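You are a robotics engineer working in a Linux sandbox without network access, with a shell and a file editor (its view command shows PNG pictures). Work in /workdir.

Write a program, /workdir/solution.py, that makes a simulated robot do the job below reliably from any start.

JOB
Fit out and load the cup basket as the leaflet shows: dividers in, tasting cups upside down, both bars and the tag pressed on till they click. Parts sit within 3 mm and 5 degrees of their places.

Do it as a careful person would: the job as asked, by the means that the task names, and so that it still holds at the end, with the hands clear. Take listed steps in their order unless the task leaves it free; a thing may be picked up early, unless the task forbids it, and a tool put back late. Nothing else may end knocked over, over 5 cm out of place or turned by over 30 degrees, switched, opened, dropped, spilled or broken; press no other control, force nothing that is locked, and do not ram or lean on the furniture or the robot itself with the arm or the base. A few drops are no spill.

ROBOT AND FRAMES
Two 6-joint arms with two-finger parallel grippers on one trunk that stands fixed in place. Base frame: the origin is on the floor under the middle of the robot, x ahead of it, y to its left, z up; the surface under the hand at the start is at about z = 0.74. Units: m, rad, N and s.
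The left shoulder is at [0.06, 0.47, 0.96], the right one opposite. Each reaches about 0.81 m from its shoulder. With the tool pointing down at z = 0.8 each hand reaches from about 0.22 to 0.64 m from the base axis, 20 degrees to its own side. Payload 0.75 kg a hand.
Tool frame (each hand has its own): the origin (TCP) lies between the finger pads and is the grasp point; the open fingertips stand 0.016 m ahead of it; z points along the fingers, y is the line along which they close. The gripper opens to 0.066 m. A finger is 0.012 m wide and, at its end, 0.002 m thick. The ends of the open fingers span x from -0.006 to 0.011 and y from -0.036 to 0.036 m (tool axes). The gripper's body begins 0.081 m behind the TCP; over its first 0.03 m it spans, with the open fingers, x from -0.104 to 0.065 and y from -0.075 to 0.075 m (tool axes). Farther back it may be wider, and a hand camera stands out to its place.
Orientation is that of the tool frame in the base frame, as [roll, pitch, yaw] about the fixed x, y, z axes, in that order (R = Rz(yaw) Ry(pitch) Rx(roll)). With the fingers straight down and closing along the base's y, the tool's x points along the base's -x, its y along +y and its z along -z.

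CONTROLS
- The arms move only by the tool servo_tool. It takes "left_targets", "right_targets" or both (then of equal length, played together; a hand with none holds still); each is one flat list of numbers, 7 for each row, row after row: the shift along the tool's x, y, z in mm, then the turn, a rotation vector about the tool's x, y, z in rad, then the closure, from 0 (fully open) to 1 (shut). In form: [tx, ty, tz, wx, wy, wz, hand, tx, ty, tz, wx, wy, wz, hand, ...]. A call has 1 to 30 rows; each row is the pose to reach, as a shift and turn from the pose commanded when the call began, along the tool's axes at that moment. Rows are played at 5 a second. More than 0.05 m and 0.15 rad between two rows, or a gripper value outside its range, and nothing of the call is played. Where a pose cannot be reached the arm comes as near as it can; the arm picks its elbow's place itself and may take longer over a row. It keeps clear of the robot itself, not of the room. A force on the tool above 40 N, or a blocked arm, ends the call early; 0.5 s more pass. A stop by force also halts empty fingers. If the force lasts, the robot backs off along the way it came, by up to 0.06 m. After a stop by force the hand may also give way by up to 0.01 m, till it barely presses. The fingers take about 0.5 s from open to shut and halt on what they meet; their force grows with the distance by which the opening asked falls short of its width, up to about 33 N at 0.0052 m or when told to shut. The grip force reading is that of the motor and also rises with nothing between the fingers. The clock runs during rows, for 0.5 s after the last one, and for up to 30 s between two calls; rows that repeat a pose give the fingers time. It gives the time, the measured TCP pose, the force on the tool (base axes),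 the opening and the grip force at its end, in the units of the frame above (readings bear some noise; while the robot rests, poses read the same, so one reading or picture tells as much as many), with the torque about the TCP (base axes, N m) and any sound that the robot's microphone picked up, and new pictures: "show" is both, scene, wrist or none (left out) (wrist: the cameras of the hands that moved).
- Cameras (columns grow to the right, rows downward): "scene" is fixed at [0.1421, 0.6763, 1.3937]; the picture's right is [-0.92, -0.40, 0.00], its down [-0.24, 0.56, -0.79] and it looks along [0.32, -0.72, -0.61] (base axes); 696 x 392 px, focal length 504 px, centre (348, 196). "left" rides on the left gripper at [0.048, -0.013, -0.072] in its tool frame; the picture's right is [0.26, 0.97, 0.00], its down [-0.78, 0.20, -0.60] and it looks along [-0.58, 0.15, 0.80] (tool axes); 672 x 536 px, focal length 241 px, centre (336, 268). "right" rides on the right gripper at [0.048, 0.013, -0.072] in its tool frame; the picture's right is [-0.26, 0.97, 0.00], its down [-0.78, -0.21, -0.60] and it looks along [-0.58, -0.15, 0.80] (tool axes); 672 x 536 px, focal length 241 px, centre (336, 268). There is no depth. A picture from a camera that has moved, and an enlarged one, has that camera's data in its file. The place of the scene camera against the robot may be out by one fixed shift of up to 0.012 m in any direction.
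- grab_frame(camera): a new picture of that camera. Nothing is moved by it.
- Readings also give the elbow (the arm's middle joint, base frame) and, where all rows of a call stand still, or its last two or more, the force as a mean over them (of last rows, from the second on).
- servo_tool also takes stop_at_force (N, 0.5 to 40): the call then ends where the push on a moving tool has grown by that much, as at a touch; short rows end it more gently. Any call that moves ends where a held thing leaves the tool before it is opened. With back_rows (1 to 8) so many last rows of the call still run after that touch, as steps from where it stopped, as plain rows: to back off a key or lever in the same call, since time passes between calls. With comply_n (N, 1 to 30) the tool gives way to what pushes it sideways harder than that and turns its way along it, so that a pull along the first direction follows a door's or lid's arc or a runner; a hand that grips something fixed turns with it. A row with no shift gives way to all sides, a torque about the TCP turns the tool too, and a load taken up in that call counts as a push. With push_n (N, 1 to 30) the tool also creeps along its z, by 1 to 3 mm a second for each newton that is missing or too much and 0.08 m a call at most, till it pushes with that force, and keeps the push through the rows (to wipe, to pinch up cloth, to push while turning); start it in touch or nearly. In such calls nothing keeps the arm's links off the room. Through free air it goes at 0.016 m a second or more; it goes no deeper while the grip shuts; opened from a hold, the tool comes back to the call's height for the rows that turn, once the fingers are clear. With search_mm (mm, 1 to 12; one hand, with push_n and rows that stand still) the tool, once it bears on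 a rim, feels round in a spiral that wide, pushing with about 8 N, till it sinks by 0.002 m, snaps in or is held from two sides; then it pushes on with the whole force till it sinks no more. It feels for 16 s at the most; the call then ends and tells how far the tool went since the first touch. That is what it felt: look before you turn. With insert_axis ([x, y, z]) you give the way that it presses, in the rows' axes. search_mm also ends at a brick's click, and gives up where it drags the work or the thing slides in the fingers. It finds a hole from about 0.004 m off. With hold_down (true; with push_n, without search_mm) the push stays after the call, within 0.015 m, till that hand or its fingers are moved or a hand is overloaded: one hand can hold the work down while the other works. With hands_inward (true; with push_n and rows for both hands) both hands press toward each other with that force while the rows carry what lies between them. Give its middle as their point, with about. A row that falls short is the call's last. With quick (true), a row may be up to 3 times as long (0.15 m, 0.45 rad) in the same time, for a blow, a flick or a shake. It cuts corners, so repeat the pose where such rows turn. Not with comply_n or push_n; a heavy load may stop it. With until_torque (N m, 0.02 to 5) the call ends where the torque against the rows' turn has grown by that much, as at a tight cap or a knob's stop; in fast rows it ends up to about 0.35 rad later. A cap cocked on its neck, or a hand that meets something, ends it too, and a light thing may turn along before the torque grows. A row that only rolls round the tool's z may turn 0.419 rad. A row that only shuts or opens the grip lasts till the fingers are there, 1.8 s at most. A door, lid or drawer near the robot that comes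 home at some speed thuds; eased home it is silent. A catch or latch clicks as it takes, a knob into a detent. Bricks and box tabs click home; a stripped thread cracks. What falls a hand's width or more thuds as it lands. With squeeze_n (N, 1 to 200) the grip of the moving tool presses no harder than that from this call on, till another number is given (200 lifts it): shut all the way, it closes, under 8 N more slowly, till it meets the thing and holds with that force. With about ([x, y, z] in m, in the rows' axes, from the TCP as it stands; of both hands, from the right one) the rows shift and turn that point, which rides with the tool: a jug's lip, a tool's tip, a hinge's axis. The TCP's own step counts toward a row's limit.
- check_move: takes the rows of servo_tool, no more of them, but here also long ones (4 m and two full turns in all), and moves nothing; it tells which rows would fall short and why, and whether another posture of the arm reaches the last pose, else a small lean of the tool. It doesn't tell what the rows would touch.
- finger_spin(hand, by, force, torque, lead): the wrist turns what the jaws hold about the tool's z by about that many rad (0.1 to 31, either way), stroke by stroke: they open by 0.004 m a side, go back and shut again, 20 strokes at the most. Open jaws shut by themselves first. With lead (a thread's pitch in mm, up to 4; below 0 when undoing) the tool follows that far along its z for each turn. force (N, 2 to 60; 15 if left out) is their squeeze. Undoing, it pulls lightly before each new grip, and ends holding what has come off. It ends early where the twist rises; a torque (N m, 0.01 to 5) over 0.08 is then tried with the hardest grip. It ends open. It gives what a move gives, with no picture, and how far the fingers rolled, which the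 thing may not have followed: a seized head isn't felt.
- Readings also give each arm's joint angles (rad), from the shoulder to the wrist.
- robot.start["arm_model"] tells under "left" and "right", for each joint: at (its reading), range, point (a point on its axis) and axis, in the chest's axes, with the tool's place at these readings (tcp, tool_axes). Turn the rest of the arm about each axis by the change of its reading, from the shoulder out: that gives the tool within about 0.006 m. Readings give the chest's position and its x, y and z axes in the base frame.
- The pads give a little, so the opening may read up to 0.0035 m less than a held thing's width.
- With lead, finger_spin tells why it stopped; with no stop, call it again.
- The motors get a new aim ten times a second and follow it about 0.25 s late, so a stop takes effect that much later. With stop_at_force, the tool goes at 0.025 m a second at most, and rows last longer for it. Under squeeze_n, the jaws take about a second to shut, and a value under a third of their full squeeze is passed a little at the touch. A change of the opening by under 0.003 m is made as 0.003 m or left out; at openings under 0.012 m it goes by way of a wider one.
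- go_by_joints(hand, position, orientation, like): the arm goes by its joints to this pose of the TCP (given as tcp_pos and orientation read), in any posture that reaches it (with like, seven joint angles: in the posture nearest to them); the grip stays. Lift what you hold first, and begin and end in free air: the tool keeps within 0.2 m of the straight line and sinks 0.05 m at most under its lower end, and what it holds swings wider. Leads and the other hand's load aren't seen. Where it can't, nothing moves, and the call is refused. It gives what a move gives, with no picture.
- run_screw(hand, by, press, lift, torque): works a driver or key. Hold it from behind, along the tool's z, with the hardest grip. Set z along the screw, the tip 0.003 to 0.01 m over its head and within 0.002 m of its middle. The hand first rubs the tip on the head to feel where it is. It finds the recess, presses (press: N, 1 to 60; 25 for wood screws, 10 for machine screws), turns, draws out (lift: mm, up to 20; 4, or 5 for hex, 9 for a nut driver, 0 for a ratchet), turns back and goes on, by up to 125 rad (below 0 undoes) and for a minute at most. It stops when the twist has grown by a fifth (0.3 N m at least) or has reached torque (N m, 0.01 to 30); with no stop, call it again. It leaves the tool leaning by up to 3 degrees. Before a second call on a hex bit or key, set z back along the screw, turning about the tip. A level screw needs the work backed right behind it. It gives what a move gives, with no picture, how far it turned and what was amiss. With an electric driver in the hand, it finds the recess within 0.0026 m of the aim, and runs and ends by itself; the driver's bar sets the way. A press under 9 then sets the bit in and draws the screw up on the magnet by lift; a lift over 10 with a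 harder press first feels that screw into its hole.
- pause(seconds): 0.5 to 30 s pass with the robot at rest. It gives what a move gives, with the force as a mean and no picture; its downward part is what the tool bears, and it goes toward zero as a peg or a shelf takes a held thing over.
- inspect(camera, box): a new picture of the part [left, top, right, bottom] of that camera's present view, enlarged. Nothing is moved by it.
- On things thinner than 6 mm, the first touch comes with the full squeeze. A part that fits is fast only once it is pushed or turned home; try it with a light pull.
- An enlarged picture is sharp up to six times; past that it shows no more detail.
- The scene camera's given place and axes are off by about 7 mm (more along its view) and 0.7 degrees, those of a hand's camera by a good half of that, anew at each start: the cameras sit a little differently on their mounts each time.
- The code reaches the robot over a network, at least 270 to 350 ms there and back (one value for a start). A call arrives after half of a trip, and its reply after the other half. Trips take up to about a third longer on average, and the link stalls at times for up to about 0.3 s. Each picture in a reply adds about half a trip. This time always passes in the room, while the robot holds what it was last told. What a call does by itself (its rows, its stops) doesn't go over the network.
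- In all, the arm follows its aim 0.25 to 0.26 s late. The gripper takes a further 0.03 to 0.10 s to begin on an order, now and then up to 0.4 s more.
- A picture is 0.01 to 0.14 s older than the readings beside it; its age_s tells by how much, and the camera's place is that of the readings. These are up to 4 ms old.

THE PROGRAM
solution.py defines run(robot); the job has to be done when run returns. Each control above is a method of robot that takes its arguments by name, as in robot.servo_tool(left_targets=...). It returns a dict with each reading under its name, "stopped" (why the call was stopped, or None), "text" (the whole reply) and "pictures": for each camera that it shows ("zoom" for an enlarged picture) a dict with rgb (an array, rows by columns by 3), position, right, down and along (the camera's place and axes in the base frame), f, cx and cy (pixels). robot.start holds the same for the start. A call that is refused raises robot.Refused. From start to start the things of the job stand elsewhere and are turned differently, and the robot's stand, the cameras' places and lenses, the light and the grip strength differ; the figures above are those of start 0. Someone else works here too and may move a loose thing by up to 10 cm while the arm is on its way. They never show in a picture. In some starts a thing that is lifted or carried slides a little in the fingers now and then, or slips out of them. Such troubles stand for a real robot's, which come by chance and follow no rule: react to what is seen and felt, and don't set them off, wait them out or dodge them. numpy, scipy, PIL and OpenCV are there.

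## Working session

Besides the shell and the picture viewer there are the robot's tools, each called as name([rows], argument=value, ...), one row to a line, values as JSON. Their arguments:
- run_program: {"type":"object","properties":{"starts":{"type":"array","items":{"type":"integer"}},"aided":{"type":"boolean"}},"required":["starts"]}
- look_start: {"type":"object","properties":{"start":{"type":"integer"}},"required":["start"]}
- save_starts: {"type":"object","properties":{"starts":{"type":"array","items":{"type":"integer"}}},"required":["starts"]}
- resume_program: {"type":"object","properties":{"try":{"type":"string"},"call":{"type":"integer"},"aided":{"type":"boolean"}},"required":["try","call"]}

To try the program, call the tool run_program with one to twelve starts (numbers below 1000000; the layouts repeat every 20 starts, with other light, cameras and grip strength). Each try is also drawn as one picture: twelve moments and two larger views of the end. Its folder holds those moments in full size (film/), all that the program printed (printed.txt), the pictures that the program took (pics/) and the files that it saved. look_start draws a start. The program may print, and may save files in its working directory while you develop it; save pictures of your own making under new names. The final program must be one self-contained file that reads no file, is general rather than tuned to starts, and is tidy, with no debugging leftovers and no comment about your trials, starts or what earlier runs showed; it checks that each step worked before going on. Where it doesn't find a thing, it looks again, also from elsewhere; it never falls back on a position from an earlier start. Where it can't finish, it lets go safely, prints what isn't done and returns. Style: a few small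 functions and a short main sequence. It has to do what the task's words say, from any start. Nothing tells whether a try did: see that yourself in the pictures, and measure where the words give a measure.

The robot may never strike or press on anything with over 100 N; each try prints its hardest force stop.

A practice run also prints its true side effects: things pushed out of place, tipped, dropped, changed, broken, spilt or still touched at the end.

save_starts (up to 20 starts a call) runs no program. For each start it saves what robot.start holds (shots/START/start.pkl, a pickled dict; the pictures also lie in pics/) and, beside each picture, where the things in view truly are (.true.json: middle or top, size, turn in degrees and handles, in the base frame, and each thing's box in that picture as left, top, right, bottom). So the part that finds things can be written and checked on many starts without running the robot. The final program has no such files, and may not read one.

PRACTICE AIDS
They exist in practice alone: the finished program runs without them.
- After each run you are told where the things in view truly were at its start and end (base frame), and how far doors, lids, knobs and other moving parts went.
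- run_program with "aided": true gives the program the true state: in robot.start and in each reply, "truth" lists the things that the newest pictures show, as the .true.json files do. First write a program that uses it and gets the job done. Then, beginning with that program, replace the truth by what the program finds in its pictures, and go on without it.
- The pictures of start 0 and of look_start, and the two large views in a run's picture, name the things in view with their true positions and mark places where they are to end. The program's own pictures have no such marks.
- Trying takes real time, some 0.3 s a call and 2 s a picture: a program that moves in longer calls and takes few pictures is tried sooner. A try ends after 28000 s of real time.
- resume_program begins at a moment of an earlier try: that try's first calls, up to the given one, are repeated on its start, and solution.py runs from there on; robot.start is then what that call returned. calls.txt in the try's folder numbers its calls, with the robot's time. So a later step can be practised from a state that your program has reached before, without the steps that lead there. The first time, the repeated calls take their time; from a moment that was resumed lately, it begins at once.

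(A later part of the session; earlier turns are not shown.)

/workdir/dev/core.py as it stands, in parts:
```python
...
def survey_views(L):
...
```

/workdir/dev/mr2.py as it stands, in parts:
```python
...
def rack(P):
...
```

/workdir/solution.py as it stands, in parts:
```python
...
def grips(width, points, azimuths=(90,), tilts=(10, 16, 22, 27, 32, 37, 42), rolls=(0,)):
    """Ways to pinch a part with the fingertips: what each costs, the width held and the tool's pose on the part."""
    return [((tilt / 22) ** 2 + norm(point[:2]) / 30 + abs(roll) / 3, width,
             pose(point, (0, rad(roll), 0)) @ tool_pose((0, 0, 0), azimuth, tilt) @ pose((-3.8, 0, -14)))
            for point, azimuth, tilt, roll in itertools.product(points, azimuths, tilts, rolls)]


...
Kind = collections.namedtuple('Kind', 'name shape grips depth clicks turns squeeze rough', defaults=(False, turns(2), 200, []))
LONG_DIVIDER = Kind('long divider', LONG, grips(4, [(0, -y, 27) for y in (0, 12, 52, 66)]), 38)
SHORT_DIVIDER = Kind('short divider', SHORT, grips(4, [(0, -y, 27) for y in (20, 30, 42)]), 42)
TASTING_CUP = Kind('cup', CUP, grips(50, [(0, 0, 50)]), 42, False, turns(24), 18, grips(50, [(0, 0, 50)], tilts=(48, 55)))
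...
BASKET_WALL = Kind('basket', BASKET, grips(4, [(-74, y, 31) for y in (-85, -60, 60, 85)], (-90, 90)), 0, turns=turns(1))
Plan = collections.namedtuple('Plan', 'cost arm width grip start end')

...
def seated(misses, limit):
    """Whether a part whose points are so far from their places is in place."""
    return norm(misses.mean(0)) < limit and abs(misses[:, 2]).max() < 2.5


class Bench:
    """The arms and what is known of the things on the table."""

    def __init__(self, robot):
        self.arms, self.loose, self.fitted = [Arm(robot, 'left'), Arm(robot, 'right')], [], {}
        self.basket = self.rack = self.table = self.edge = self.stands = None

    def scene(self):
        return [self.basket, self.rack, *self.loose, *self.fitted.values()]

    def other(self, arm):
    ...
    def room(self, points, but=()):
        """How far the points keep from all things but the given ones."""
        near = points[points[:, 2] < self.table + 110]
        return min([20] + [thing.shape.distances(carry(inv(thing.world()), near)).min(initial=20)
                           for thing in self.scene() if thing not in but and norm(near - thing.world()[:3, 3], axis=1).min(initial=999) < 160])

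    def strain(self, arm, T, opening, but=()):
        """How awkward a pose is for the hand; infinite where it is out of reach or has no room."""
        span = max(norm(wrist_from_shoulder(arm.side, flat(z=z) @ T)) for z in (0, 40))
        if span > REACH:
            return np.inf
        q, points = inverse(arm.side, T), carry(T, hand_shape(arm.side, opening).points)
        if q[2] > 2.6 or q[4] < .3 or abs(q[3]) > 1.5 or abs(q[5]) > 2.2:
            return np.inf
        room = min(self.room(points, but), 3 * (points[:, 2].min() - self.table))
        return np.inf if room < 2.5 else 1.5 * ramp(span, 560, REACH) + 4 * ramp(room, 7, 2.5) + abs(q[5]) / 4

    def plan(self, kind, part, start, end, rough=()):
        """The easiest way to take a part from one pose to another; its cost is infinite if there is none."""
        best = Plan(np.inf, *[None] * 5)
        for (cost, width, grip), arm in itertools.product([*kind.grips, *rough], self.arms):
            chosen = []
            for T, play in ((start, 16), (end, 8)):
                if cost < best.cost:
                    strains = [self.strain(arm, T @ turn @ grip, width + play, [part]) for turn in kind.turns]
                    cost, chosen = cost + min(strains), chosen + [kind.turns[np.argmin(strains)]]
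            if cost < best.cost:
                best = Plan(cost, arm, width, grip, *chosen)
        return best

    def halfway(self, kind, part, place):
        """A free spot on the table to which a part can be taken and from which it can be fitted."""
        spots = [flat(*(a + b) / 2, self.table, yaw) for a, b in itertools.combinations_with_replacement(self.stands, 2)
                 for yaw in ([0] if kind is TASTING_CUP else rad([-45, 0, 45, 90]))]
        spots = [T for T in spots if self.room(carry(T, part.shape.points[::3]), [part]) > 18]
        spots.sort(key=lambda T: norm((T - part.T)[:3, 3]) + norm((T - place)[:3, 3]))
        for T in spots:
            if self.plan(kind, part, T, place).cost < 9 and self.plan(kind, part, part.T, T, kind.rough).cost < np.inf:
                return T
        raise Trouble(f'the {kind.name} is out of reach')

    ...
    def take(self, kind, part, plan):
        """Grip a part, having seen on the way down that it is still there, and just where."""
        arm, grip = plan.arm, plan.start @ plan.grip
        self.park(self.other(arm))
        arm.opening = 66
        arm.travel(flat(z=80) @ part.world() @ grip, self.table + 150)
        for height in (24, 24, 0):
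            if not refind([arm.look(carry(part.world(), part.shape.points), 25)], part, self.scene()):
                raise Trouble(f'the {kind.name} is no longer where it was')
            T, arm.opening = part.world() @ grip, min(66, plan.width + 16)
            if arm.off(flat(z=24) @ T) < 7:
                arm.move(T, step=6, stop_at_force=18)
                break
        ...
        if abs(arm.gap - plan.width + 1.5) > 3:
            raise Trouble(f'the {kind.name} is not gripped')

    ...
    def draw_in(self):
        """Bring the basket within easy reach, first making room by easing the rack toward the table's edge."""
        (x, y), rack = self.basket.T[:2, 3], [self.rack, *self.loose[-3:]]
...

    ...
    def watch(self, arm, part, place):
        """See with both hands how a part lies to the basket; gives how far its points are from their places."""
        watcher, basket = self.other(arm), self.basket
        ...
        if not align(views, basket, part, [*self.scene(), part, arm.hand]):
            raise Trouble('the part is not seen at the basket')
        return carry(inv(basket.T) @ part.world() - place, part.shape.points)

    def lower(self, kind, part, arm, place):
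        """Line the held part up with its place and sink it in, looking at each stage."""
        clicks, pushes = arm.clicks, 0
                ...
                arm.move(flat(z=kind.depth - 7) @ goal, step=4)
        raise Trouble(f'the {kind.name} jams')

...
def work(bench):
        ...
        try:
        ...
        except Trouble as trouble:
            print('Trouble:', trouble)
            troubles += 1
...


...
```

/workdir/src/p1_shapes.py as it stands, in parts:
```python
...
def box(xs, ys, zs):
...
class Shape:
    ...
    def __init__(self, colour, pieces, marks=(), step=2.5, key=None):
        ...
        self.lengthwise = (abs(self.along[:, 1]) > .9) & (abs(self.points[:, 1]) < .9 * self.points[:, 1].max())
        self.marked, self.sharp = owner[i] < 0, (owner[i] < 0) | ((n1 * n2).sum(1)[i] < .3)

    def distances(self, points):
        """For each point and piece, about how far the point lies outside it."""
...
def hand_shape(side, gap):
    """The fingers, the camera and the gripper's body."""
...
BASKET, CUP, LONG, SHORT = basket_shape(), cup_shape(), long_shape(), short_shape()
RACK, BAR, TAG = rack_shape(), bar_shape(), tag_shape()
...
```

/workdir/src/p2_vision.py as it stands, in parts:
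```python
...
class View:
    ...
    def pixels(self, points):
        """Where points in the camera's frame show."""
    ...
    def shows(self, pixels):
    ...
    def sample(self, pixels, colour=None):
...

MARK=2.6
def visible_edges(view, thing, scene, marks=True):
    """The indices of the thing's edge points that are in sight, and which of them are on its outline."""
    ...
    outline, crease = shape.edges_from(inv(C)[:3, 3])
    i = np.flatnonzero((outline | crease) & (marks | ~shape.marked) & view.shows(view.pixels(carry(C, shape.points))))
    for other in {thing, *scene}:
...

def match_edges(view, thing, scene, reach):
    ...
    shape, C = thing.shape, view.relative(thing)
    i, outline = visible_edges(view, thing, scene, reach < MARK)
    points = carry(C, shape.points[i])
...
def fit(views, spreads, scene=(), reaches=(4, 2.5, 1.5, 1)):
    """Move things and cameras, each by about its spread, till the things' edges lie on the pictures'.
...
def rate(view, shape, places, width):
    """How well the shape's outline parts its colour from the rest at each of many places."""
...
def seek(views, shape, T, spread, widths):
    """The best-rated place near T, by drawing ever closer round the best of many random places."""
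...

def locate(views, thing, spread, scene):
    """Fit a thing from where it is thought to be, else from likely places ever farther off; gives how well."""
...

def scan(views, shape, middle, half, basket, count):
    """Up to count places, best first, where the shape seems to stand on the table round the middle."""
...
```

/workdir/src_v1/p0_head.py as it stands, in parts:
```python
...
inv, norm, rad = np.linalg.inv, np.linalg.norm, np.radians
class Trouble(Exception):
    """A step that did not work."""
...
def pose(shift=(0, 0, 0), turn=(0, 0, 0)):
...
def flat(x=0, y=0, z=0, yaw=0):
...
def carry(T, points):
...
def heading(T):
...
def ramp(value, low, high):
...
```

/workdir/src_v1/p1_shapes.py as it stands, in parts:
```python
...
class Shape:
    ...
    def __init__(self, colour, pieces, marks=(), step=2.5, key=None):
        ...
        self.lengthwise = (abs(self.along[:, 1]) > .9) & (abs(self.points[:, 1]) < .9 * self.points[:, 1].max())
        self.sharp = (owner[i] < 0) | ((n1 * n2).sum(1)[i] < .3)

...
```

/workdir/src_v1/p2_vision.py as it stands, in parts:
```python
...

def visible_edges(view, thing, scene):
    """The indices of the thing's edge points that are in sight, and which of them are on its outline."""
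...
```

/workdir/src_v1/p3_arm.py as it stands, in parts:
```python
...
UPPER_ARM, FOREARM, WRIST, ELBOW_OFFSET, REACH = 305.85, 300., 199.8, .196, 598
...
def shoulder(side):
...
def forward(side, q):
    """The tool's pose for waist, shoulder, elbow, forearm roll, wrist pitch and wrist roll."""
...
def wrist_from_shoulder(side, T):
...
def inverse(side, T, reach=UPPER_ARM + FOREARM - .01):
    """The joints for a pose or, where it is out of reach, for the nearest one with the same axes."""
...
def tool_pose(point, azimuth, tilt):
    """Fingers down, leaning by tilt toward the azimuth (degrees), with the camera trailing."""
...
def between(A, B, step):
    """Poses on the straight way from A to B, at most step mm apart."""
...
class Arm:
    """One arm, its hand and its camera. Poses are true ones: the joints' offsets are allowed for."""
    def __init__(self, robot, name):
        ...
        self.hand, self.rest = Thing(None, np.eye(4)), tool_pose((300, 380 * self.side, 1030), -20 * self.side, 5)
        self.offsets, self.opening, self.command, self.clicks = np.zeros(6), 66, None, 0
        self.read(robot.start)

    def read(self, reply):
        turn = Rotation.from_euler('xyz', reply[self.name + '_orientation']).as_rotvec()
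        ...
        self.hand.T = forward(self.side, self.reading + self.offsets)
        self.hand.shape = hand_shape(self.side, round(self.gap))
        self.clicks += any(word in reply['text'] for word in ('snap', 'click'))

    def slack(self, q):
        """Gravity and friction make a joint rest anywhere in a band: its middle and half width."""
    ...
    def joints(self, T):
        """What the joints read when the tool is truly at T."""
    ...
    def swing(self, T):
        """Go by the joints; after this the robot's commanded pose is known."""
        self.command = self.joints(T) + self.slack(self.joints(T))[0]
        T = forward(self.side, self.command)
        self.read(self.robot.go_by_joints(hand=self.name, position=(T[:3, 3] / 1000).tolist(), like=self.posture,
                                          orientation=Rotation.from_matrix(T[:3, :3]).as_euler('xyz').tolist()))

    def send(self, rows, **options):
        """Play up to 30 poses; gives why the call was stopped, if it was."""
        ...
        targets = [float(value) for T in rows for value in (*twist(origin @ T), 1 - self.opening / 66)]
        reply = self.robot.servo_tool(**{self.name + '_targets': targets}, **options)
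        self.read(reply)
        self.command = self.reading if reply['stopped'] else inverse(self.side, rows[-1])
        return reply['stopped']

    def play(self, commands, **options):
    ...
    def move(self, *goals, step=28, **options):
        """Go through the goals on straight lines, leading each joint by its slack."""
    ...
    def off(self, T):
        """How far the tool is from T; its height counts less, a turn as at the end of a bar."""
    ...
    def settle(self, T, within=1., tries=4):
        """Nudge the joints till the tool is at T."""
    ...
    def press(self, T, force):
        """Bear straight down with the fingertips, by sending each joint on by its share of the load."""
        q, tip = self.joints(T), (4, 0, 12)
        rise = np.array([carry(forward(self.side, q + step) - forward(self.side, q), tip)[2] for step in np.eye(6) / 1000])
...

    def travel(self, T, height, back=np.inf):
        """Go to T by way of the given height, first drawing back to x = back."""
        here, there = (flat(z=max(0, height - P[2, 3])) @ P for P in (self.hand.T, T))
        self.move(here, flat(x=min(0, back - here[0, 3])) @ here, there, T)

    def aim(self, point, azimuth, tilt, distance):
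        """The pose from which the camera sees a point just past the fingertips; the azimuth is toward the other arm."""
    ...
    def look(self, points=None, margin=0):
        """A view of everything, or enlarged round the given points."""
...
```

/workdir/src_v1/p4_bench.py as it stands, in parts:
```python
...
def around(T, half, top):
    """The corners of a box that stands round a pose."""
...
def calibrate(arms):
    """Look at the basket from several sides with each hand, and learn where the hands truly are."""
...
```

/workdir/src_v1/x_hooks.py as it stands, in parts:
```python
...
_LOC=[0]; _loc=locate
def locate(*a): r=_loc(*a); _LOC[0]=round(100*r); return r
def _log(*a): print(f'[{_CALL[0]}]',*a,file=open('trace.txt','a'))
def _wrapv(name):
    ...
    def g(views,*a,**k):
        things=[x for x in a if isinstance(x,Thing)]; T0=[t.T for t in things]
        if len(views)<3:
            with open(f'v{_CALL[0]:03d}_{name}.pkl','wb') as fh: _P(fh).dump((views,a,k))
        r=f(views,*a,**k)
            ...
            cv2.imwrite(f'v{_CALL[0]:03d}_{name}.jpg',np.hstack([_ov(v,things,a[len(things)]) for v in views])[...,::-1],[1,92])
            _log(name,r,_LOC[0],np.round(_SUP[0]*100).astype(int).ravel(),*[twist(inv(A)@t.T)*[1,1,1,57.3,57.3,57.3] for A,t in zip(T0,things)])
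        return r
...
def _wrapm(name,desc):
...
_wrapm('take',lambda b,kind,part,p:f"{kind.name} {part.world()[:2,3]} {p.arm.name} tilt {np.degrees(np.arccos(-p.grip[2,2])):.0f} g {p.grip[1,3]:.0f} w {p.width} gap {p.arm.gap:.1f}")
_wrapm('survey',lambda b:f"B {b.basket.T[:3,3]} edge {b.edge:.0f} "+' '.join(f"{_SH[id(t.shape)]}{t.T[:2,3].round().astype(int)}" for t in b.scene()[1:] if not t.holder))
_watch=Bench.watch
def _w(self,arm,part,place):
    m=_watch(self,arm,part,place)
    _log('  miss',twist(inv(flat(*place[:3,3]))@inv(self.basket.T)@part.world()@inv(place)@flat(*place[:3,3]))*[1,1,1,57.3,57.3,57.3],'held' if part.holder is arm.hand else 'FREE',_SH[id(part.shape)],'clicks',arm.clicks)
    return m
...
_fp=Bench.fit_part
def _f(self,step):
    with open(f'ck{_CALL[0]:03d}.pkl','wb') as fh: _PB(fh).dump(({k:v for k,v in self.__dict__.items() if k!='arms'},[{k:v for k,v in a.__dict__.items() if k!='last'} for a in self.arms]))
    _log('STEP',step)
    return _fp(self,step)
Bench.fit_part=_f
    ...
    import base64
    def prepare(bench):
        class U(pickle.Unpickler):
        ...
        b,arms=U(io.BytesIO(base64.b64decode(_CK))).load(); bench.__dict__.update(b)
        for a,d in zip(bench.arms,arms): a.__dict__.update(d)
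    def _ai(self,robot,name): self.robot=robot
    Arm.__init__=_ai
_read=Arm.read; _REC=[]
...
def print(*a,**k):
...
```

```bash
cd /workdir; python - <<'E'
p='src/p1_shapes.py'; s=open(p).read()
s=s.replace('''        self.marked, self.sharp = owner[i] < 0, (owner[i] < 0) | ((n1 * n2).sum(1)[i] < .3)''','''        self.sharp = (owner[i] < 0) | ((n1 * n2).sum(1)[i] < .3)''')
open(p,'w').write(s)
p='src/p2_vision.py'; s=open(p).read()
s=s.replace('''MARK=2.6\ndef visible_edges(view, thing, scene, marks=True):''','''def visible_edges(view, thing, scene):''')
s=s.replace('''(marks | ~shape.marked) & ''','').replace(', reach < MARK)',')')
a=s.index('def locate('); b=s.index('def scan(')
s=s[:a]+'''def locate(views, thing, spread, scene, widths=(1, 2, 3)):
    """Fit a thing from where it is thought to be, else from likely places ever farther off; gives how well."""
    start, world, fits = thing.T, thing.world(), []
    for width in (0, *widths):
        if width:
            likely = seek(views, thing.shape, world, np.multiply(spread, width), (3, 2.5, 2, 1.5, 1))
            thing.T = start @ inv(world) @ likely
        fits.append((fit(views, {thing: spread}, scene, (4, 3, 2, 1.5, 1)).min() - .08 * (width > 0), thing.T))
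        if fits[-1][0] > .75:
            break
    support, thing.T = max(fits, key=lambda fitted: fitted[0])
    return support


'''+s[b:]
open(p,'w').write(s)
p='src/p3_arm.py'; s=open(p).read()
s=s.replace('''        self.offsets, self.opening, self.command, self.clicks = np.zeros(6), 66, None, 0
        self.read(robot.start)

    def read(self, reply):''','''        self.offsets, self.opening, self.command, self.clicks, self.mate = np.zeros(6), 66, None, 0, None
        self.read(robot.start)

    def call(self, control, **arguments):
        """Work a control and read both arms, since the idle one sags; gives why it was stopped, if it was."""
        try:
            reply = control(**arguments)
        except self.robot.Refused as refusal:
            raise Trouble(str(refusal)) from refusal
        self.read(reply)
        self.mate.read(reply)
        self.clicks += any(word in reply['text'] for word in ('snap', 'click'))
        return reply['stopped']

    def read(self, reply):''')
s=s.replace('''        self.hand.shape = hand_shape(self.side, round(self.gap))
        self.clicks += any(word in reply['text'] for word in ('snap', 'click'))
''','''        self.hand.shape = hand_shape(self.side, round(self.gap))
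''')
s=s.replace('''        self.command = self.joints(T) + self.slack(self.joints(T))[0]
        T = forward(self.side, self.command)
        self.read(self.robot.go_by_joints(hand=self.name, position=(T[:3, 3] / 1000).tolist(), like=self.posture,
                                          orientation=Rotation.from_matrix(T[:3, :3]).as_euler('xyz').tolist()))
''','''        command = self.joints(T) + self.slack(self.joints(T))[0]
        T = forward(self.side, command)
        self.call(self.robot.go_by_joints, hand=self.name, position=(T[:3, 3] / 1000).tolist(), like=self.posture,
                  orientation=Rotation.from_matrix(T[:3, :3]).as_euler('xyz').tolist())
        self.command = command
''')
s=s.replace('''        reply = self.robot.servo_tool(**{self.name + '_targets': targets}, **options)
        self.read(reply)
        self.command = self.reading if reply['stopped'] else inverse(self.side, rows[-1])
        return reply['stopped']
''','''        stopped = self.call(self.robot.servo_tool, **{self.name + '_targets': targets}, **options)
        self.command = self.reading if stopped else inverse(self.side, rows[-1])
        return stopped
''')
s=s.replace('''    def travel(self, T, height, back=np.inf):
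        """Go to T by way of the given height, first drawing back to x = back."""
        here, there = (flat(z=max(0, height - P[2, 3])) @ P for P in (self.hand.T, T))
        self.move(here, flat(x=min(0, back - here[0, 3])) @ here, there, T)
''','''    def travel(self, T, height):
        """Go to T by way of the given height."""
        self.move(*(flat(z=max(0, height - P[2, 3])) @ P for P in (self.hand.T, T)), T)
''')
s=s.replace("q, tip = self.joints(T), (4, 0, 12)","q, tip = self.joints(T), (8, 0, 16)")
open(p,'w').write(s)
E
cat > src/p5_job.py <<'E'


# ---------------------------------------------------------------- the parts

TILTS = (10, 16, 22, 27, 32, 37, 42)


def grips(width, points, azimuths=(90,), tilts=TILTS, rolls=(0,)):
    """Ways to pinch a part with the fingertips: what each costs, the width held and the tool's pose on the part."""
    return [((tilt / 22) ** 2 + norm(point[:2]) / 30 + abs(roll) / 3, width,
             pose(point, (0, rad(roll), 0)) @ tool_pose((0, 0, 0), azimuth, tilt) @ pose((-3.8, 0, -14)))
            for point, azimuth, tilt, roll in itertools.product(points, azimuths, tilts, rolls)]


def turns(count):
    return [flat(yaw=2 * np.pi * k / count) for k in range(count)]


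# depth: how far a part sinks from where it first meets anything; catch: how far short it rests till it is pressed;
# rough: grips that only serve to bring it nearer
Kind = collections.namedtuple('Kind', 'name shape grips depth catch turns squeeze rough', defaults=(0, turns(2), 200, []))
LONG_DIVIDER = Kind('long divider', LONG, grips(4, [(0, -y, 24) for y in (0, 12, 52, 66)]), 38)
SHORT_DIVIDER = Kind('short divider', SHORT, grips(4, [(0, -y, 24) for y in (20, 30, 42)]), 42)
TASTING_CUP = Kind('cup', CUP, grips(50, [(0, 0, 45)]), 42, 0, turns(24), 18, grips(50, [(0, 0, 45)], tilts=(48, 55)))
HOLDING_BAR = Kind('bar', BAR, grips(18, [(0, -y, 7) for y in (0, 20, 36, 55, 72, 86)]), 11, 4,
                   rough=grips(18, [(0, -y, 13) for y in (40, 90)], tilts=(20, 32), rolls=(-26, -15, 15, 26)))
NAME_TAG = Kind('tag', TAG, grips(15, [(0, 0, 19)]) + grips(32, [(0, 0, 22.5)], [0]), 16, 4,
                rough=grips(15, [(0, 0, 19)], tilts=(0,)))
BASKET_WALL = Kind('basket', BASKET, grips(4, [(-74, y, 31) for y in (-85, -60, 60, 85)], (-90, 90)), 0, turns=turns(1))
Plan = collections.namedtuple('Plan', 'cost arm width grip start end')

STEPS = ([(LONG_DIVIDER, flat(z=7.8))] + [(SHORT_DIVIDER, flat(0, y, 7.8, np.pi / 2)) for y in (36, -36)]
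         + [(TASTING_CUP, flat(x, y, 8)) for y in (-72, 0, 72) for x in (-36, 36)]
         + [(HOLDING_BAR, flat(x, 0, 70.9)) for x in (-36, 36)] + [(NAME_TAG, flat(-96, 0, 20.2))])


def refind(views, thing, scene, widths=(1, 2, 3)):
    """Fit a thing that stands about where it was; gives how well."""
    return locate(views, thing, (3, 3, 0, 0, 0, .025 * (thing.shape is not CUP)), scene, widths)


def play_of(part):
    """How far a part may be from where it is thought to be: between fingers it can only slide and pivot."""
    if part.shape is CUP:
        return 2, 2, 3, .04, .04, 0
    closing = abs(part.T[1, :3]).round() if part.holder.shape is not BASKET else np.array([1, 0, 0])
    return np.r_[3 - 2.5 * closing, .05 * closing + (0, 0, .01)]


def align(views, basket, part, scene):
    """Fit the basket and a part in or over it, in the frame of the first view; gives how well."""
    locate(views[1:], basket, (4, 4, 2, .005, .005, .025), scene, (1, 3))
    spreads = {basket: (2, 2, 1.5, .005, .005, .01), views[1].camera: (2, 2, 2, .006, .006, .006)}
    fit(views, spreads, scene, (3, 2, 1.5))
    spreads[part] = play_of(part)
    locate(views, part, spreads[part], scene)
    return fit(views, spreads, scene, (1.5, 1)).min()


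def seated(misses, limit):
    """Whether a part whose points are so far from their places is in place."""
    return norm(misses.mean(0)) < limit and abs(misses[:, 2]).max() < limit + 1.2


class Bench:
    """The arms and what is known of the things on the table."""

    def __init__(self, robot):
        self.arms, self.loose, self.fitted = [Arm(robot, 'left'), Arm(robot, 'right')], [], []
        self.arms[0].mate, self.arms[1].mate = self.arms[::-1]
        self.basket = self.rack = self.table = self.edge = self.stands = None

    def scene(self):
        return [self.basket, self.rack, *self.loose, *self.fitted]

    def park(self, arm):
        if arm.off(arm.rest) > 20:
            arm.travel(arm.rest, 900)

    def level(self, thing):
        thing.T = flat(*thing.T[:2, 3], self.table, heading(thing.T))

    def prepare(self):
        for arm in self.arms:
            arm.swing(arm.rest)
        self.basket = Thing(BASKET, calibrate(self.arms))
        self.table = self.basket.T[2, 3]

    def overview(self, attempt):
        """Views of the table from three places for each hand; they differ from one attempt to the next."""
        views, (x, y, z) = [], self.basket.T[:3, 3] + (0, 30 * np.sin(2 * attempt), 0)
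        for arm in self.arms:
            self.park(arm.mate)
            for dx, dy, *way in ((-60, 290, 90, 0, 380), (-170, 140, 0, 0, 380), (-175, 0, 90, 12, 260)):
                arm.travel(arm.aim((x + dx, y + dy * arm.side, z), *way), z + 160)
                views.append(arm.look())
        return views

    def find(self, views, shape, count, middle, half):
        """Up to count things of a shape that stand on the table."""
        found = scan(views, shape, (*middle, self.table), half, None if shape is BASKET else self.basket, count + 2)
        found.sort(key=lambda T: -sum(rate(view, shape, T[None], 2.5)[0] for view in views))
        things = []
        for thing in (Thing(shape, T) for T in found if len(things) < count):
            if refind(views, thing, things, ()) > .3 and all(norm(thing.T - other.T) > 17 for other in things):
                things.append(thing)
        return things

    def survey(self, attempt):
        """Find the basket, the rack and the parts that are not yet fitted."""
        views, left = self.overview(attempt), [kind.shape for kind, _ in STEPS[len(self.fitted):]]
        if refind(views, self.basket, self.fitted) < .4:
            self.basket.T = only(self.find(views, BASKET, 1, self.basket.T[:2, 3], (120, 120)), 'basket').T
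        x, y = self.basket.T[:2, 3]
        self.rack = only(self.find(views, RACK, 1, (x - 175, y), (130, 170)), 'rack')
        self.loose = [thing for thing in self.loose if thing.holder]
        for shape in {CUP, BAR, TAG}.intersection(left):
            self.loose += self.find(views, shape, left.count(shape), (480, y), (300, 480))
        if SHORT in left:
            dividers = [Thing(shape, self.rack.T @ flat(dx, 0, 5)) for shape, dx in ((SHORT, -34), (SHORT, 34), (LONG, 0))]
            self.loose += [thing for thing in dividers if refind(views, thing, self.scene() + dividers) > .3]
        if self.edge is None:
            self.edge = table_edge(views, self.rack.T[:3, 3])
            self.stands = [thing.T[:2, 3] for thing in self.scene()]

    def room(self, points, but=()):
        """How far the points keep from all things but the given ones."""
        near = points[points[:, 2] < self.table + 130]
        return min([40] + [thing.shape.distances(carry(inv(thing.world()), near)).min() for thing in self.scene()
                           if thing not in but and (norm(near - thing.world()[:3, 3], axis=1) < 180).any()])

    def strain(self, arm, T, opening, but=()):
        """How awkward a pose is for the hand; infinite where it is out of reach or has no room."""
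        span = max(norm(wrist_from_shoulder(arm.side, flat(z=z) @ T)) for z in (0, 40))
        if span > REACH:
            return np.inf
        q, points = inverse(arm.side, T), carry(T, hand_shape(arm.side, opening).points)
        if q[2] > 2.6 or q[4] < .3 or abs(q[3]) > 1.5 or abs(q[5]) > 2.2:
            return np.inf
        room = min(self.room(points, but), 3 * (points[:, 2].min() - self.table))
        return np.inf if room < 2.5 else 2 * ramp(span, 555, REACH) + 4 * ramp(room, 7, 2.5) + abs(q[5]) / 4

    def plan(self, kind, part, start, end, rough=()):
        """The easiest way to take a part from one pose to another; its cost is infinite if there is none."""
        best = Plan(np.inf, *[None] * 5)
        for (cost, width, grip), arm in itertools.product([*kind.grips, *rough], self.arms):
            chosen = []
            for T, play in ((start, 16), (end, 8)):
                if cost < best.cost:
                    strains = [self.strain(arm, T @ turn @ grip, width + play, [part]) for turn in kind.turns]
                    cost, chosen = cost + min(strains), chosen + [kind.turns[np.argmin(strains)]]
            if cost < best.cost:
                best = Plan(cost, arm, width, grip, *chosen)
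        return best

    def halfway(self, kind, part, place):
        """A free spot on the table to which a part can be taken and from which it can be fitted."""
        spots = [flat(*(a + b) / 2, self.table, yaw) for a, b in itertools.combinations_with_replacement(self.stands, 2)
                 for yaw in ([0] if kind is TASTING_CUP else rad([-45, 0, 45, 90]))]
        spots = [T for T in spots if self.room(carry(T, part.shape.points[::3]), [part]) > 18]
        spots.sort(key=lambda T: norm((T - part.world())[:3, 3]) + norm((T - place)[:3, 3]))
        for T in spots:
            if self.plan(kind, part, T, place).cost < 9 and self.plan(kind, part, part.world(), T, kind.rough).arm:
                return T
        raise Trouble(f'the {kind.name} is out of reach')

    def take(self, kind, part, plan):
        """Grip a part, having seen on the way down that it is still there, and just where."""
        arm, grip = plan.arm, plan.start @ plan.grip
        self.park(arm.mate)
        arm.opening = 66
        arm.travel(flat(z=80) @ part.world() @ grip, self.table + 150)
        for widths, allowed in (((1, 2, 3), 25), ((), 6), ((), 6)):
            before, view = part.world(), arm.look(carry(part.world(), part.shape.points), 25)
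            if refind([view], part, self.scene(), widths) < .3 or norm(part.world() - before) > allowed:
                raise Trouble(f'the {kind.name} is no longer where it was')
            T, arm.opening = part.world() @ grip, min(66, plan.width + 16)
            if arm.off(flat(z=24) @ T) < 7:
                break
            arm.move(flat(z=40) @ T, flat(z=24) @ T, step=12)
        arm.move(T, step=6, stop_at_force=18)
        arm.settle(T, 2)
        arm.grip(0, squeeze_n=kind.squeeze)
        if abs(arm.gap - plan.width + 1) > 2 + plan.width / 25:
            raise Trouble(f'the {kind.name} is not gripped')

    def let_go(self, arm):
        arm.grip(min(66, arm.gap + 9))
        arm.move(flat(z=25) @ arm.hand.T, flat(z=70) @ arm.hand.T, step=14)

    def drag(self, kind, things, shifts):
        """Slide things along the table by the last of them, by the first of the shifts that is free."""
        points = np.vstack([carry(thing.world(), thing.shape.points[::3]) for thing in things])
        shift = next((s for s in shifts if all(self.room(points + k * s, things) > 7 for k in (1, .7, .4))), 0)
        plan = self.plan(kind, things[-1], things[-1].T, things[-1].T)
        if norm(shift) > 8 and plan.arm:
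            self.take(kind, things[-1], plan)
            plan.arm.move(flat(*shift) @ plan.arm.hand.T, step=8)
            self.let_go(plan.arm)
            for thing in things:
                thing.T = flat(*shift) @ thing.T

    def draw_in(self):
        """Bring the basket within easy reach, first making room by easing the rack toward the table's edge."""
        (x, y), rack = self.basket.T[:2, 3], self.rack.T[:2, 3]
        shifts = [s for s in box(range(-45, 1, 5), range(-30, 31, 10), [0])
                  if norm(rack + s[:2] - self.stands[1]) < 44 and rack[0] + s[0] > self.edge + 32]
        shifts.sort(key=lambda s: max(0, rack[0] + s[0] - 350) + .3 * norm(s))
        if self.loose[-1].shape is LONG:
            self.drag(LONG_DIVIDER, [self.rack, *self.loose[-3:]], shifts)
        shifts = sorted(box(range(-100, 1, 5), range(-40, 41, 10), [0]),
                        key=lambda s: max(0, x + s[0] - 515) + .6 * max(0, abs(y + s[1] - 45) - 10) + .2 * norm(s))
        self.drag(BASKET_WALL, [self.basket], shifts)

    def bring(self, arm, part, T):
        """Carry the held part to T: off the table, away from the leaflet, and no higher than things on the way demand."""
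        start, goal = flat(z=26) @ arm.hand.T, T @ inv(part.T)
        back = flat(x=min(0, max(goal[0, 3], self.basket.T[0, 3]) - start[0, 3])) @ start
        way = [start, *between(start, back, 25), *between(back, flat(z=start[2, 3] - goal[2, 3]) @ goal, 25)]
        points, lifts = np.vstack([carry(part.T, part.shape.points[::4]), arm.hand.shape.points]), [0]
        for P in way:
            lifts.append(next(z for z in range(lifts[-1], 300, 5) if self.room(carry(flat(z=z) @ P, points), [part])
                              > 12 + .08 * np.ptp(part.shape.points[:, 1])))
        lifts = np.maximum(lifts[2:] + lifts[-1:], [0] * (len(way) - 1) + [goal[2, 3] - start[2, 3]])
        arm.move(*(flat(z=z) @ P for z, P in zip(lifts, way)), goal, step=35)

    def put_down(self, arm, part, T):
        """Set the held part down at T."""
        self.bring(arm, part, flat(z=26) @ T)
        arm.settle(flat(z=26) @ T @ inv(part.T))
        arm.move(flat(z=1) @ T @ inv(part.T), step=6)
        part.T, part.holder = T, None
        self.let_go(arm)

    def pick_up(self, kind, part, plan):
        """Grip a part and count it as the hand's."""
        try:
            self.take(kind, part, plan)
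        except Trouble:
            part.T, part.holder = part.world(), None
            raise
        self.origin = part.world() @ plan.start
        part.T, part.holder = inv(plan.grip), plan.arm.hand

    def watch(self, arm, part, place):
        """See with both hands how a part lies to the basket; gives how far its points are from their places."""
        watcher, basket = arm.mate, self.basket
        if watcher.off(watcher.rest) < 20:
            watcher.move(watcher.aim(carry(basket.T, (-15, 0, 45)), 65, 45, 370))
        views = [a.look(around(basket.T, (105, 125), 95)) for a in (arm, watcher)]
        support = align(views, basket, part, [*self.scene(), arm.hand])
        self.seen = basket.T
        self.level(basket)
        if support < .25:
            raise Trouble('the part is not seen at the basket')
        return carry(inv(self.seen if part.holder is arm.hand else basket.T) @ part.world() - place, part.shape.points)

    def lower(self, kind, part, arm, place):
        """Line the held part up with its place and sink it in, looking at each stage."""
        sinkings = 0
        for _ in range(14):
            misses = self.watch(arm, part, place)
            goal, heights = self.seen @ place @ inv(part.T), misses[:, 2]
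            if norm(wrist_from_shoulder(arm.side, goal)) > REACH + 5:
                raise Trouble(f'the {kind.name} has slid too far in the fingers')
            if heights.max() < kind.depth - 2.5:
                if sinkings == 3 or seated(misses - (0, 0, kind.catch), 1.5 + kind.catch / 3):
                    return
                if kind is TASTING_CUP:
                    arm.move(flat(z=8) @ goal, step=6)
                    arm.settle(flat(z=8) @ goal)
                arm.move(flat(z=kind.catch - 1) @ goal, step=5)
                sinkings += 1
            elif heights.min() < kind.depth + 1:
                arm.move(flat(z=kind.depth + 12 - heights.min()) @ arm.hand.T, step=10)
            else:
                arm.move(flat(z=kind.depth + 5) @ goal, step=8)
                arm.settle(flat(z=kind.depth + 5) @ goal)
                arm.move(flat(z=kind.depth - 7) @ goal, step=4)
        raise Trouble(f'the {kind.name} jams')

    def press_home(self, part, arm, misses, force):
        """Press on a part with shut fingertips, where it stands proudest."""
        points = part.shape.points
        spot = carry(part.world(), (0, np.average(points[:, 1], weights=np.maximum(misses[:, 2], .5)), points[:, 2].max()))
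        ways = [(tilt, tool_pose(spot, azimuth, tilt) @ pose((-8, 0, -16))) for azimuth in range(-90, 91, 15) for tilt in TILTS]
        T = min(ways, key=lambda way: (way[0] / 22) ** 2 + min(99, self.strain(arm, way[1], 0, [part])))[1]
        arm.opening = 0
        arm.travel(flat(z=7) @ T, T[2, 3] + 50)
        arm.settle(flat(z=7) @ T)
        arm.move(T, step=3)
        arm.press(T, force)
        arm.opening = 30
        arm.move(flat(z=25) @ T, flat(z=70) @ T, step=14)

    def fit_part(self, kind, place):
        """Take the nearest part of a kind to its place in the basket, by way of the table if need be."""
        target = self.basket.T @ place
        parts = [thing for thing in self.loose if thing.shape is kind.shape]
        parts.sort(key=lambda t: -999 if t.holder else t.T[1, 3] - norm(t.T[:3, 3] - shoulder(1)))
        part = only(parts, kind.name)
        plan = self.plan(kind, part, part.world(), target)
        if not plan.arm:
            spot = self.halfway(kind, part, target)
            plan = self.plan(kind, part, part.world(), spot, kind.rough)
            self.pick_up(kind, part, plan)
            self.put_down(plan.arm, part, spot @ plan.end)
            plan = self.plan(kind, part, part.world(), target)
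        arm, place, clicks = plan.arm, place @ plan.end, plan.arm.clicks
        self.pick_up(kind, part, plan)
        self.bring(arm, part, flat(z=kind.depth + 14) @ self.basket.T @ place)
        self.lower(kind, part, arm, place)
        part.T, part.holder = inv(self.seen) @ part.world(), self.basket
        self.let_go(arm)
        for force in (22, 28, 34, None):
            misses = self.watch(arm, part, place)
            if seated(misses, 2.2) and (arm.clicks > clicks or not kind.catch):
                self.loose.remove(part)
                self.fitted.append(part)
                return
            if not force or kind is TASTING_CUP:
                raise Trouble(f'the {kind.name} is not seated')
            self.press_home(part, arm, misses, force if kind.catch else force / 2)

    def free_hands(self):
        """Put back what a hand still holds, and open it."""
        for arm in self.arms:
            for part in [thing for thing in self.loose if thing.holder is arm.hand]:
                arm.grip(0)
                if arm.gap > 1.5:
                    self.put_down(arm, part, self.origin)
                part.T, part.holder = part.world(), None
            if arm.opening == 0:
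                self.let_go(arm)


def only(things, name):
    if not things:
        raise Trouble(f'no {name} is found')
    return things[0]


def table_edge(views, start):
    """The x at which the table ends, going from a point on it toward the robot."""
    line, drops = start - np.outer(np.arange(55, 200, 4), (1, 0, 0)), 0
    for view in views:
        at = view.pixels(carry(inv(view.camera.T), line))
        drops = drops + np.diff(view.sample(at[None], 'light')[0]) * view.shows(at)[1:] * view.shows(at)[:-1]
    return line[drops.argmin(), 0]


def work(bench, attempt):
    """Look round, then go on with the job from where it stands."""
    bench.free_hands()
    if bench.basket is None:
        bench.prepare()
    bench.survey(attempt)
    if not bench.fitted and bench.basket.T[0, 3] > 535:
        bench.draw_in()
        bench.survey(attempt)
    for kind, place in STEPS[len(bench.fitted):]:
        bench.fit_part(kind, place)


def run(robot):
    bench = Bench(robot)
    for attempt in range(ATTEMPTS):
        try:
            work(bench, attempt)
            break
        except Trouble as trouble:
            print('Trouble:', trouble)
    bench.free_hands()
    for arm in bench.arms:
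        bench.park(arm)
    left = [kind.name for kind, _ in STEPS[len(bench.fitted):]]
    print('Not done: ' + ', '.join(left) if left else 'Done.')


ATTEMPTS = 5
E
python - <<'E'
p='/workdir/src/x_hooks.py'; s=open(p).read()
s=s.replace("_log(name,r,_LOC[0],","_log(name,round(100*r),_LOC[0],")
s=s.replace("_wrapm('survey',lambda b:","_wrapm('survey',lambda b,a:")
s=s.replace("for t in b.scene()[1:] if not t.holder))","for t in b.scene()[1:] if t and not t.holder))\n_wrapm('press_home',lambda b,p,a,m,f:f'{f} clicks {a.clicks}')\n_wrapm('put_down',lambda b,a,p,T:f'{T[:3,3]}')").replace("edge {b.edge:.0f}","edge {b.edge or 0:.0f}")
s=s.replace("inv(self.basket.T)@part.world()@inv(place)","inv(self.seen if part.holder is arm.hand else self.basket.T)@part.world()@inv(place)")
s=s.replace('''def _f(self,step):''','''def _f(self,kind,place):''').replace("_log('STEP',step)\n    return _fp(self,step)","_log('STEP',len(self.fitted),'cpu',round(time.process_time()))\n    return _fp(self,kind,place)")
s=s.replace("if k!='last'}","if k not in('last','mate')}")
s=s.replace('''    def prepare(bench):''','''    _work=work
    def work(bench,attempt):
        if attempt: return _work(bench,attempt)''')
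s=s.replace('''a.__dict__.update(d)
''','''a.__dict__.update(d)
        for kind,place in STEPS[len(bench.fitted):]: bench.fit_part(kind,place)
''')
s=s.replace("def locate(*a): r=_loc(*a)","def locate(*a): r=_loc(*a)")
s=s.replace("        if len(views)<3:\n            with","        if len(views)<3:\n            with")
open(p,'w').write(s)
E
cat dev/b.sh dev/ck.py; grep -n "_wrapv\|len(things)" src/x_hooks.py
```

```text
#!/bin/sh
/workdir/dev/build.sh p0_head.py p1_shapes.py p2_vision.py p3_arm.py p4_bench.py p5_job.py x_hooks.py
import sys,base64,subprocess
subprocess.run('/workdir/dev/b.sh')
s=open('/workdir/solution.py').read()
s=s.replace("_CK=None #CK","_CK=%r"%base64.b64encode(open(f'/workdir/runs/{sys.argv[1]}/ck{int(sys.argv[2]):03d}.pkl','rb').read()))
open('/workdir/solution.py','w').write(s)
32:def _wrapv(name):
40:            cv2.imwrite(f'v{_CALL[0]:03d}_{name}.jpg',np.hstack([_ov(v,things,a[len(things)]) for v in views])[...,::-1],[1,92])
44:for _n in('refind','align'): _wrapv(_n)
```

```bash
cd /workdir; python - <<'E'
p='src/p5_job.py'; s=open(p).read()
s=s.replace('''        support = align(views, basket, part, [*self.scene(), arm.hand])
        self.seen = basket.T
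        self.level(basket)
        if support < .25:
            raise Trouble('the part is not seen at the basket')
        return carry(inv(self.seen if part.holder is arm.hand else basket.T) @ part.world() - place, part.shape.points)
''','''        if align(views, basket, part, [*self.scene(), arm.hand]) < .25:
            raise Trouble('the part is not seen at the basket')
        return carry(inv(basket.T) @ part.world() - place, part.shape.points)
''')
s=s.replace("self.seen","self.basket.T")
s=s.replace('''    def level(self, thing):
        thing.T = flat(*thing.T[:2, 3], self.table, heading(thing.T))
''','''    def level(self):
        self.basket.T = flat(*self.basket.T[:2, 3], self.table, heading(self.basket.T))
''')
s=s.replace('''        target = self.basket.T @ place
        parts =''','''        self.level()
        target = self.basket.T @ place
        parts =''')
s=s.replace('''        views, left = self.overview(attempt), [kind.shape for kind, _ in STEPS[len(self.fitted):]]
''','''        self.level()
        views, left = self.overview(attempt), [kind.shape for kind, _ in STEPS[len(self.fitted):]]
''')
s=s.replace('''            if refind(views, thing, things, ()) > .3 and all(norm(thing.T - other.T) > 17 for other in things):
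''','''            scene = [other for other in self.scene() + things if other and other.shape is not RACK]
            if refind(views, thing, scene, ()) > .3 and all(norm(thing.T - other.T) > 17 for other in things):
''')
s=s.replace('''        self.rack = only(self.find(views, RACK, 1, (x - 175, y), (130, 170)), 'rack')
        self.loose = [thing for thing in self.loose if thing.holder]
''','''        fallen = Thing(left[0], STEPS[len(self.fitted)][1], self.basket)
        self.loose = [thing for thing in self.loose if thing.holder]
        if not self.loose and locate(views, fallen, play_of(fallen), self.fitted + [self.basket]) > .6:
            self.loose = [fallen]
        self.rack = only(self.find(views, RACK, 1, (x - 175, y), (130, 170)), 'rack')
''')
open(p,'w').write(s)
p='/workdir/src/x_hooks.py'; s=open(p).read()
s=s.replace("self.seen if part.holder is arm.hand else self.basket.T","self.basket.T")
open(p,'w').write(s)
E
cd dev; cat > t6.py <<'E'
from core import *
import core
_rf=refind; LOG=[]
def refind(views,t,*a):
    r=_rf(views,t,*a); LOG.append((t.shape,r)); return r
N={id(v):k for k,v in list(globals().items()) if isinstance(v,Shape)}
class A:
    def __init__(s,side): s.side=side; s.name='LR'[side<0]
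out={}
for L in map(int,sys.argv[1:]):
    views,B=survey_views(L); LOG.clear(); t=time.time()
    b=Bench.__new__(Bench); b.arms=[A(1),A(-1)]; b.loose=[]; b.fitted=[]; b.rack=b.edge=None; b.table=B[2,3]-3.5; b.basket=Thing(BASKET,B); b.overview=lambda a:views
    try: b.survey(0)
    except Trouble as e: print(e)
    print(L,len(b.loose),round(time.time()-t),'edge',round(b.edge-B[0,3]),' '.join(f'{N[id(s)][0]}{r*100:.0f}' for s,r in LOG),flush=True)
    pickle.dump(([(N[id(t.shape)],t.T) for t in b.scene()],b.edge),open(f'/workdir/tmp/lay{L}.pkl','wb'))
E
export OMP_NUM_THREADS=1 OPENBLAS_NUM_THREADS=1; python t6.py 0 1 2 3 4 5 6 7 8 9 > ../tmp/o1 2>&1 & python t6.py 10 11 12 13 14 15 16 17 18 19 > ../tmp/o2 2>&1; wait; cat ../tmp/o1 ../tmp/o2
```

```text
0 12 14 edge -271 
1 12 14 edge -271 
2 12 11 edge -270 
no basket is found
Traceback (most recent call last):
  File "/workdir/dev/t6.py", line 15, in <module>
    print(L,len(b.loose),round(time.time()-t),'edge',round(b.edge-B[0,3]),' '.join(f'{N[id(s)][0]}{r*100:.0f}' for s,r in LOG),flush=True)
                                                           ~~~~~~^~~~~~~
TypeError: unsupported operand type(s) for -: 'NoneType' and 'float'
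no rack is found
Traceback (most recent call last):
  File "/workdir/dev/t6.py", line 15, in <module>
    print(L,len(b.loose),round(time.time()-t),'edge',round(b.edge-B[0,3]),' '.join(f'{N[id(s)][0]}{r*100:.0f}' for s,r in LOG),flush=True)
                                                           ~~~~~~^~~~~~~
TypeError: unsupported operand type(s) for -: 'NoneType' and 'float'
```

```bash
cd /workdir/dev; sed -i 's/^N={id/core.refind=refind\nN={id/; s/round(b.edge-B\[0,3\])/round((b.edge or 0)-B[0,3])/; s/for t in b.scene()\]/for t in b.scene() if t]/' t6.py; cat > par.sh <<'E'
#!/bin/sh
export OMP_NUM_THREADS=1 OPENBLAS_NUM_THREADS=1; cd /workdir/dev
python $1 0 1 2 3 4 5 6 7 8 9 > ../tmp/o1 2>&1 & python $1 10 11 12 13 14 15 16 17 18 19 > ../tmp/o2 2>&1; wait; cat ../tmp/o1 ../tmp/o2
E
chmod +x par.sh; ./par.sh t6.py
```

```text
0 12 13 edge -271 B50 R39 B35 B52 C41 C44 C46 C38 C43 C36 T36 S46 S52 L48
1 12 15 edge -271 B51 R35 B49 B50 C49 C58 C54 C53 C55 C38 T48 S51 S55 L54
2 12 12 edge -270 B55 R50 B35 B55 C31 C44 C43 C44 C46 C47 T38 S52 S54 L55
no basket is found
3 0 5 edge -515 B30 B29 B22 B16
no rack is found
4 0 5 edge -518 B48 R24 R11 R24
no rack is found
5 0 5 edge -510 B42 R30 R23 R13
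6 11 14 edge -271 B42 R41 B48 B35 C41 C45 C36 C48 C48 C29 C9 C13 T38 S44 S42 L46
7 12 14 edge -320 B46 R40 B50 B60 C49 C51 C47 C37 C33 C61 T53 S45 S38 L39
8 11 15 edge -273 B38 B38 R34 B40 B36 C46 C30 C32 C37 C40 C44 C11 C13 T37 S43 S32 L34
9 11 12 edge -272 B43 R37 B49 B39 C37 C26 C49 C40 C38 C53 C14 C5 T36 S47 S49 L48
no rack is found
10 0 9 edge -616 B39 B39 R15 R20 R19
11 12 14 edge -269 B48 R34 B50 B45 C41 C50 C54 C46 C44 C52 T47 S63 S48 L56
12 12 13 edge -270 B44 R37 B45 B33 C39 C47 C34 C36 C44 C43 T37 S40 S34 L35
13 11 13 edge -271 B35 B35 R34 B47 B35 C40 C43 C40 C44 C58 C36 T48 S27 S34 L35
14 11 12 edge -273 B42 R35 B29 B54 B20 B16 C49 C41 C35 C44 C41 C53 T41 S46 S45 L41
15 12 13 edge -273 B59 R38 B40 B52 C53 C51 C51 C50 C40 C54 T37 S36 S40 L41
16 12 15 edge -270 B42 R34 B51 B35 C52 C43 C43 C44 C49 C55 T45 S46 S41 L43
17 12 11 edge -273 B53 R51 B38 B31 C54 C55 C57 C41 C38 C52 T42 S58 S49 L56
18 11 14 edge -272 B36 B36 R52 B37 B37 C33 C33 C31 C33 C26 C42 C10 C13 T33 S52 S44 L40
no rack is found
19 0 5 edge -519 B44 R24 R18 R12
```

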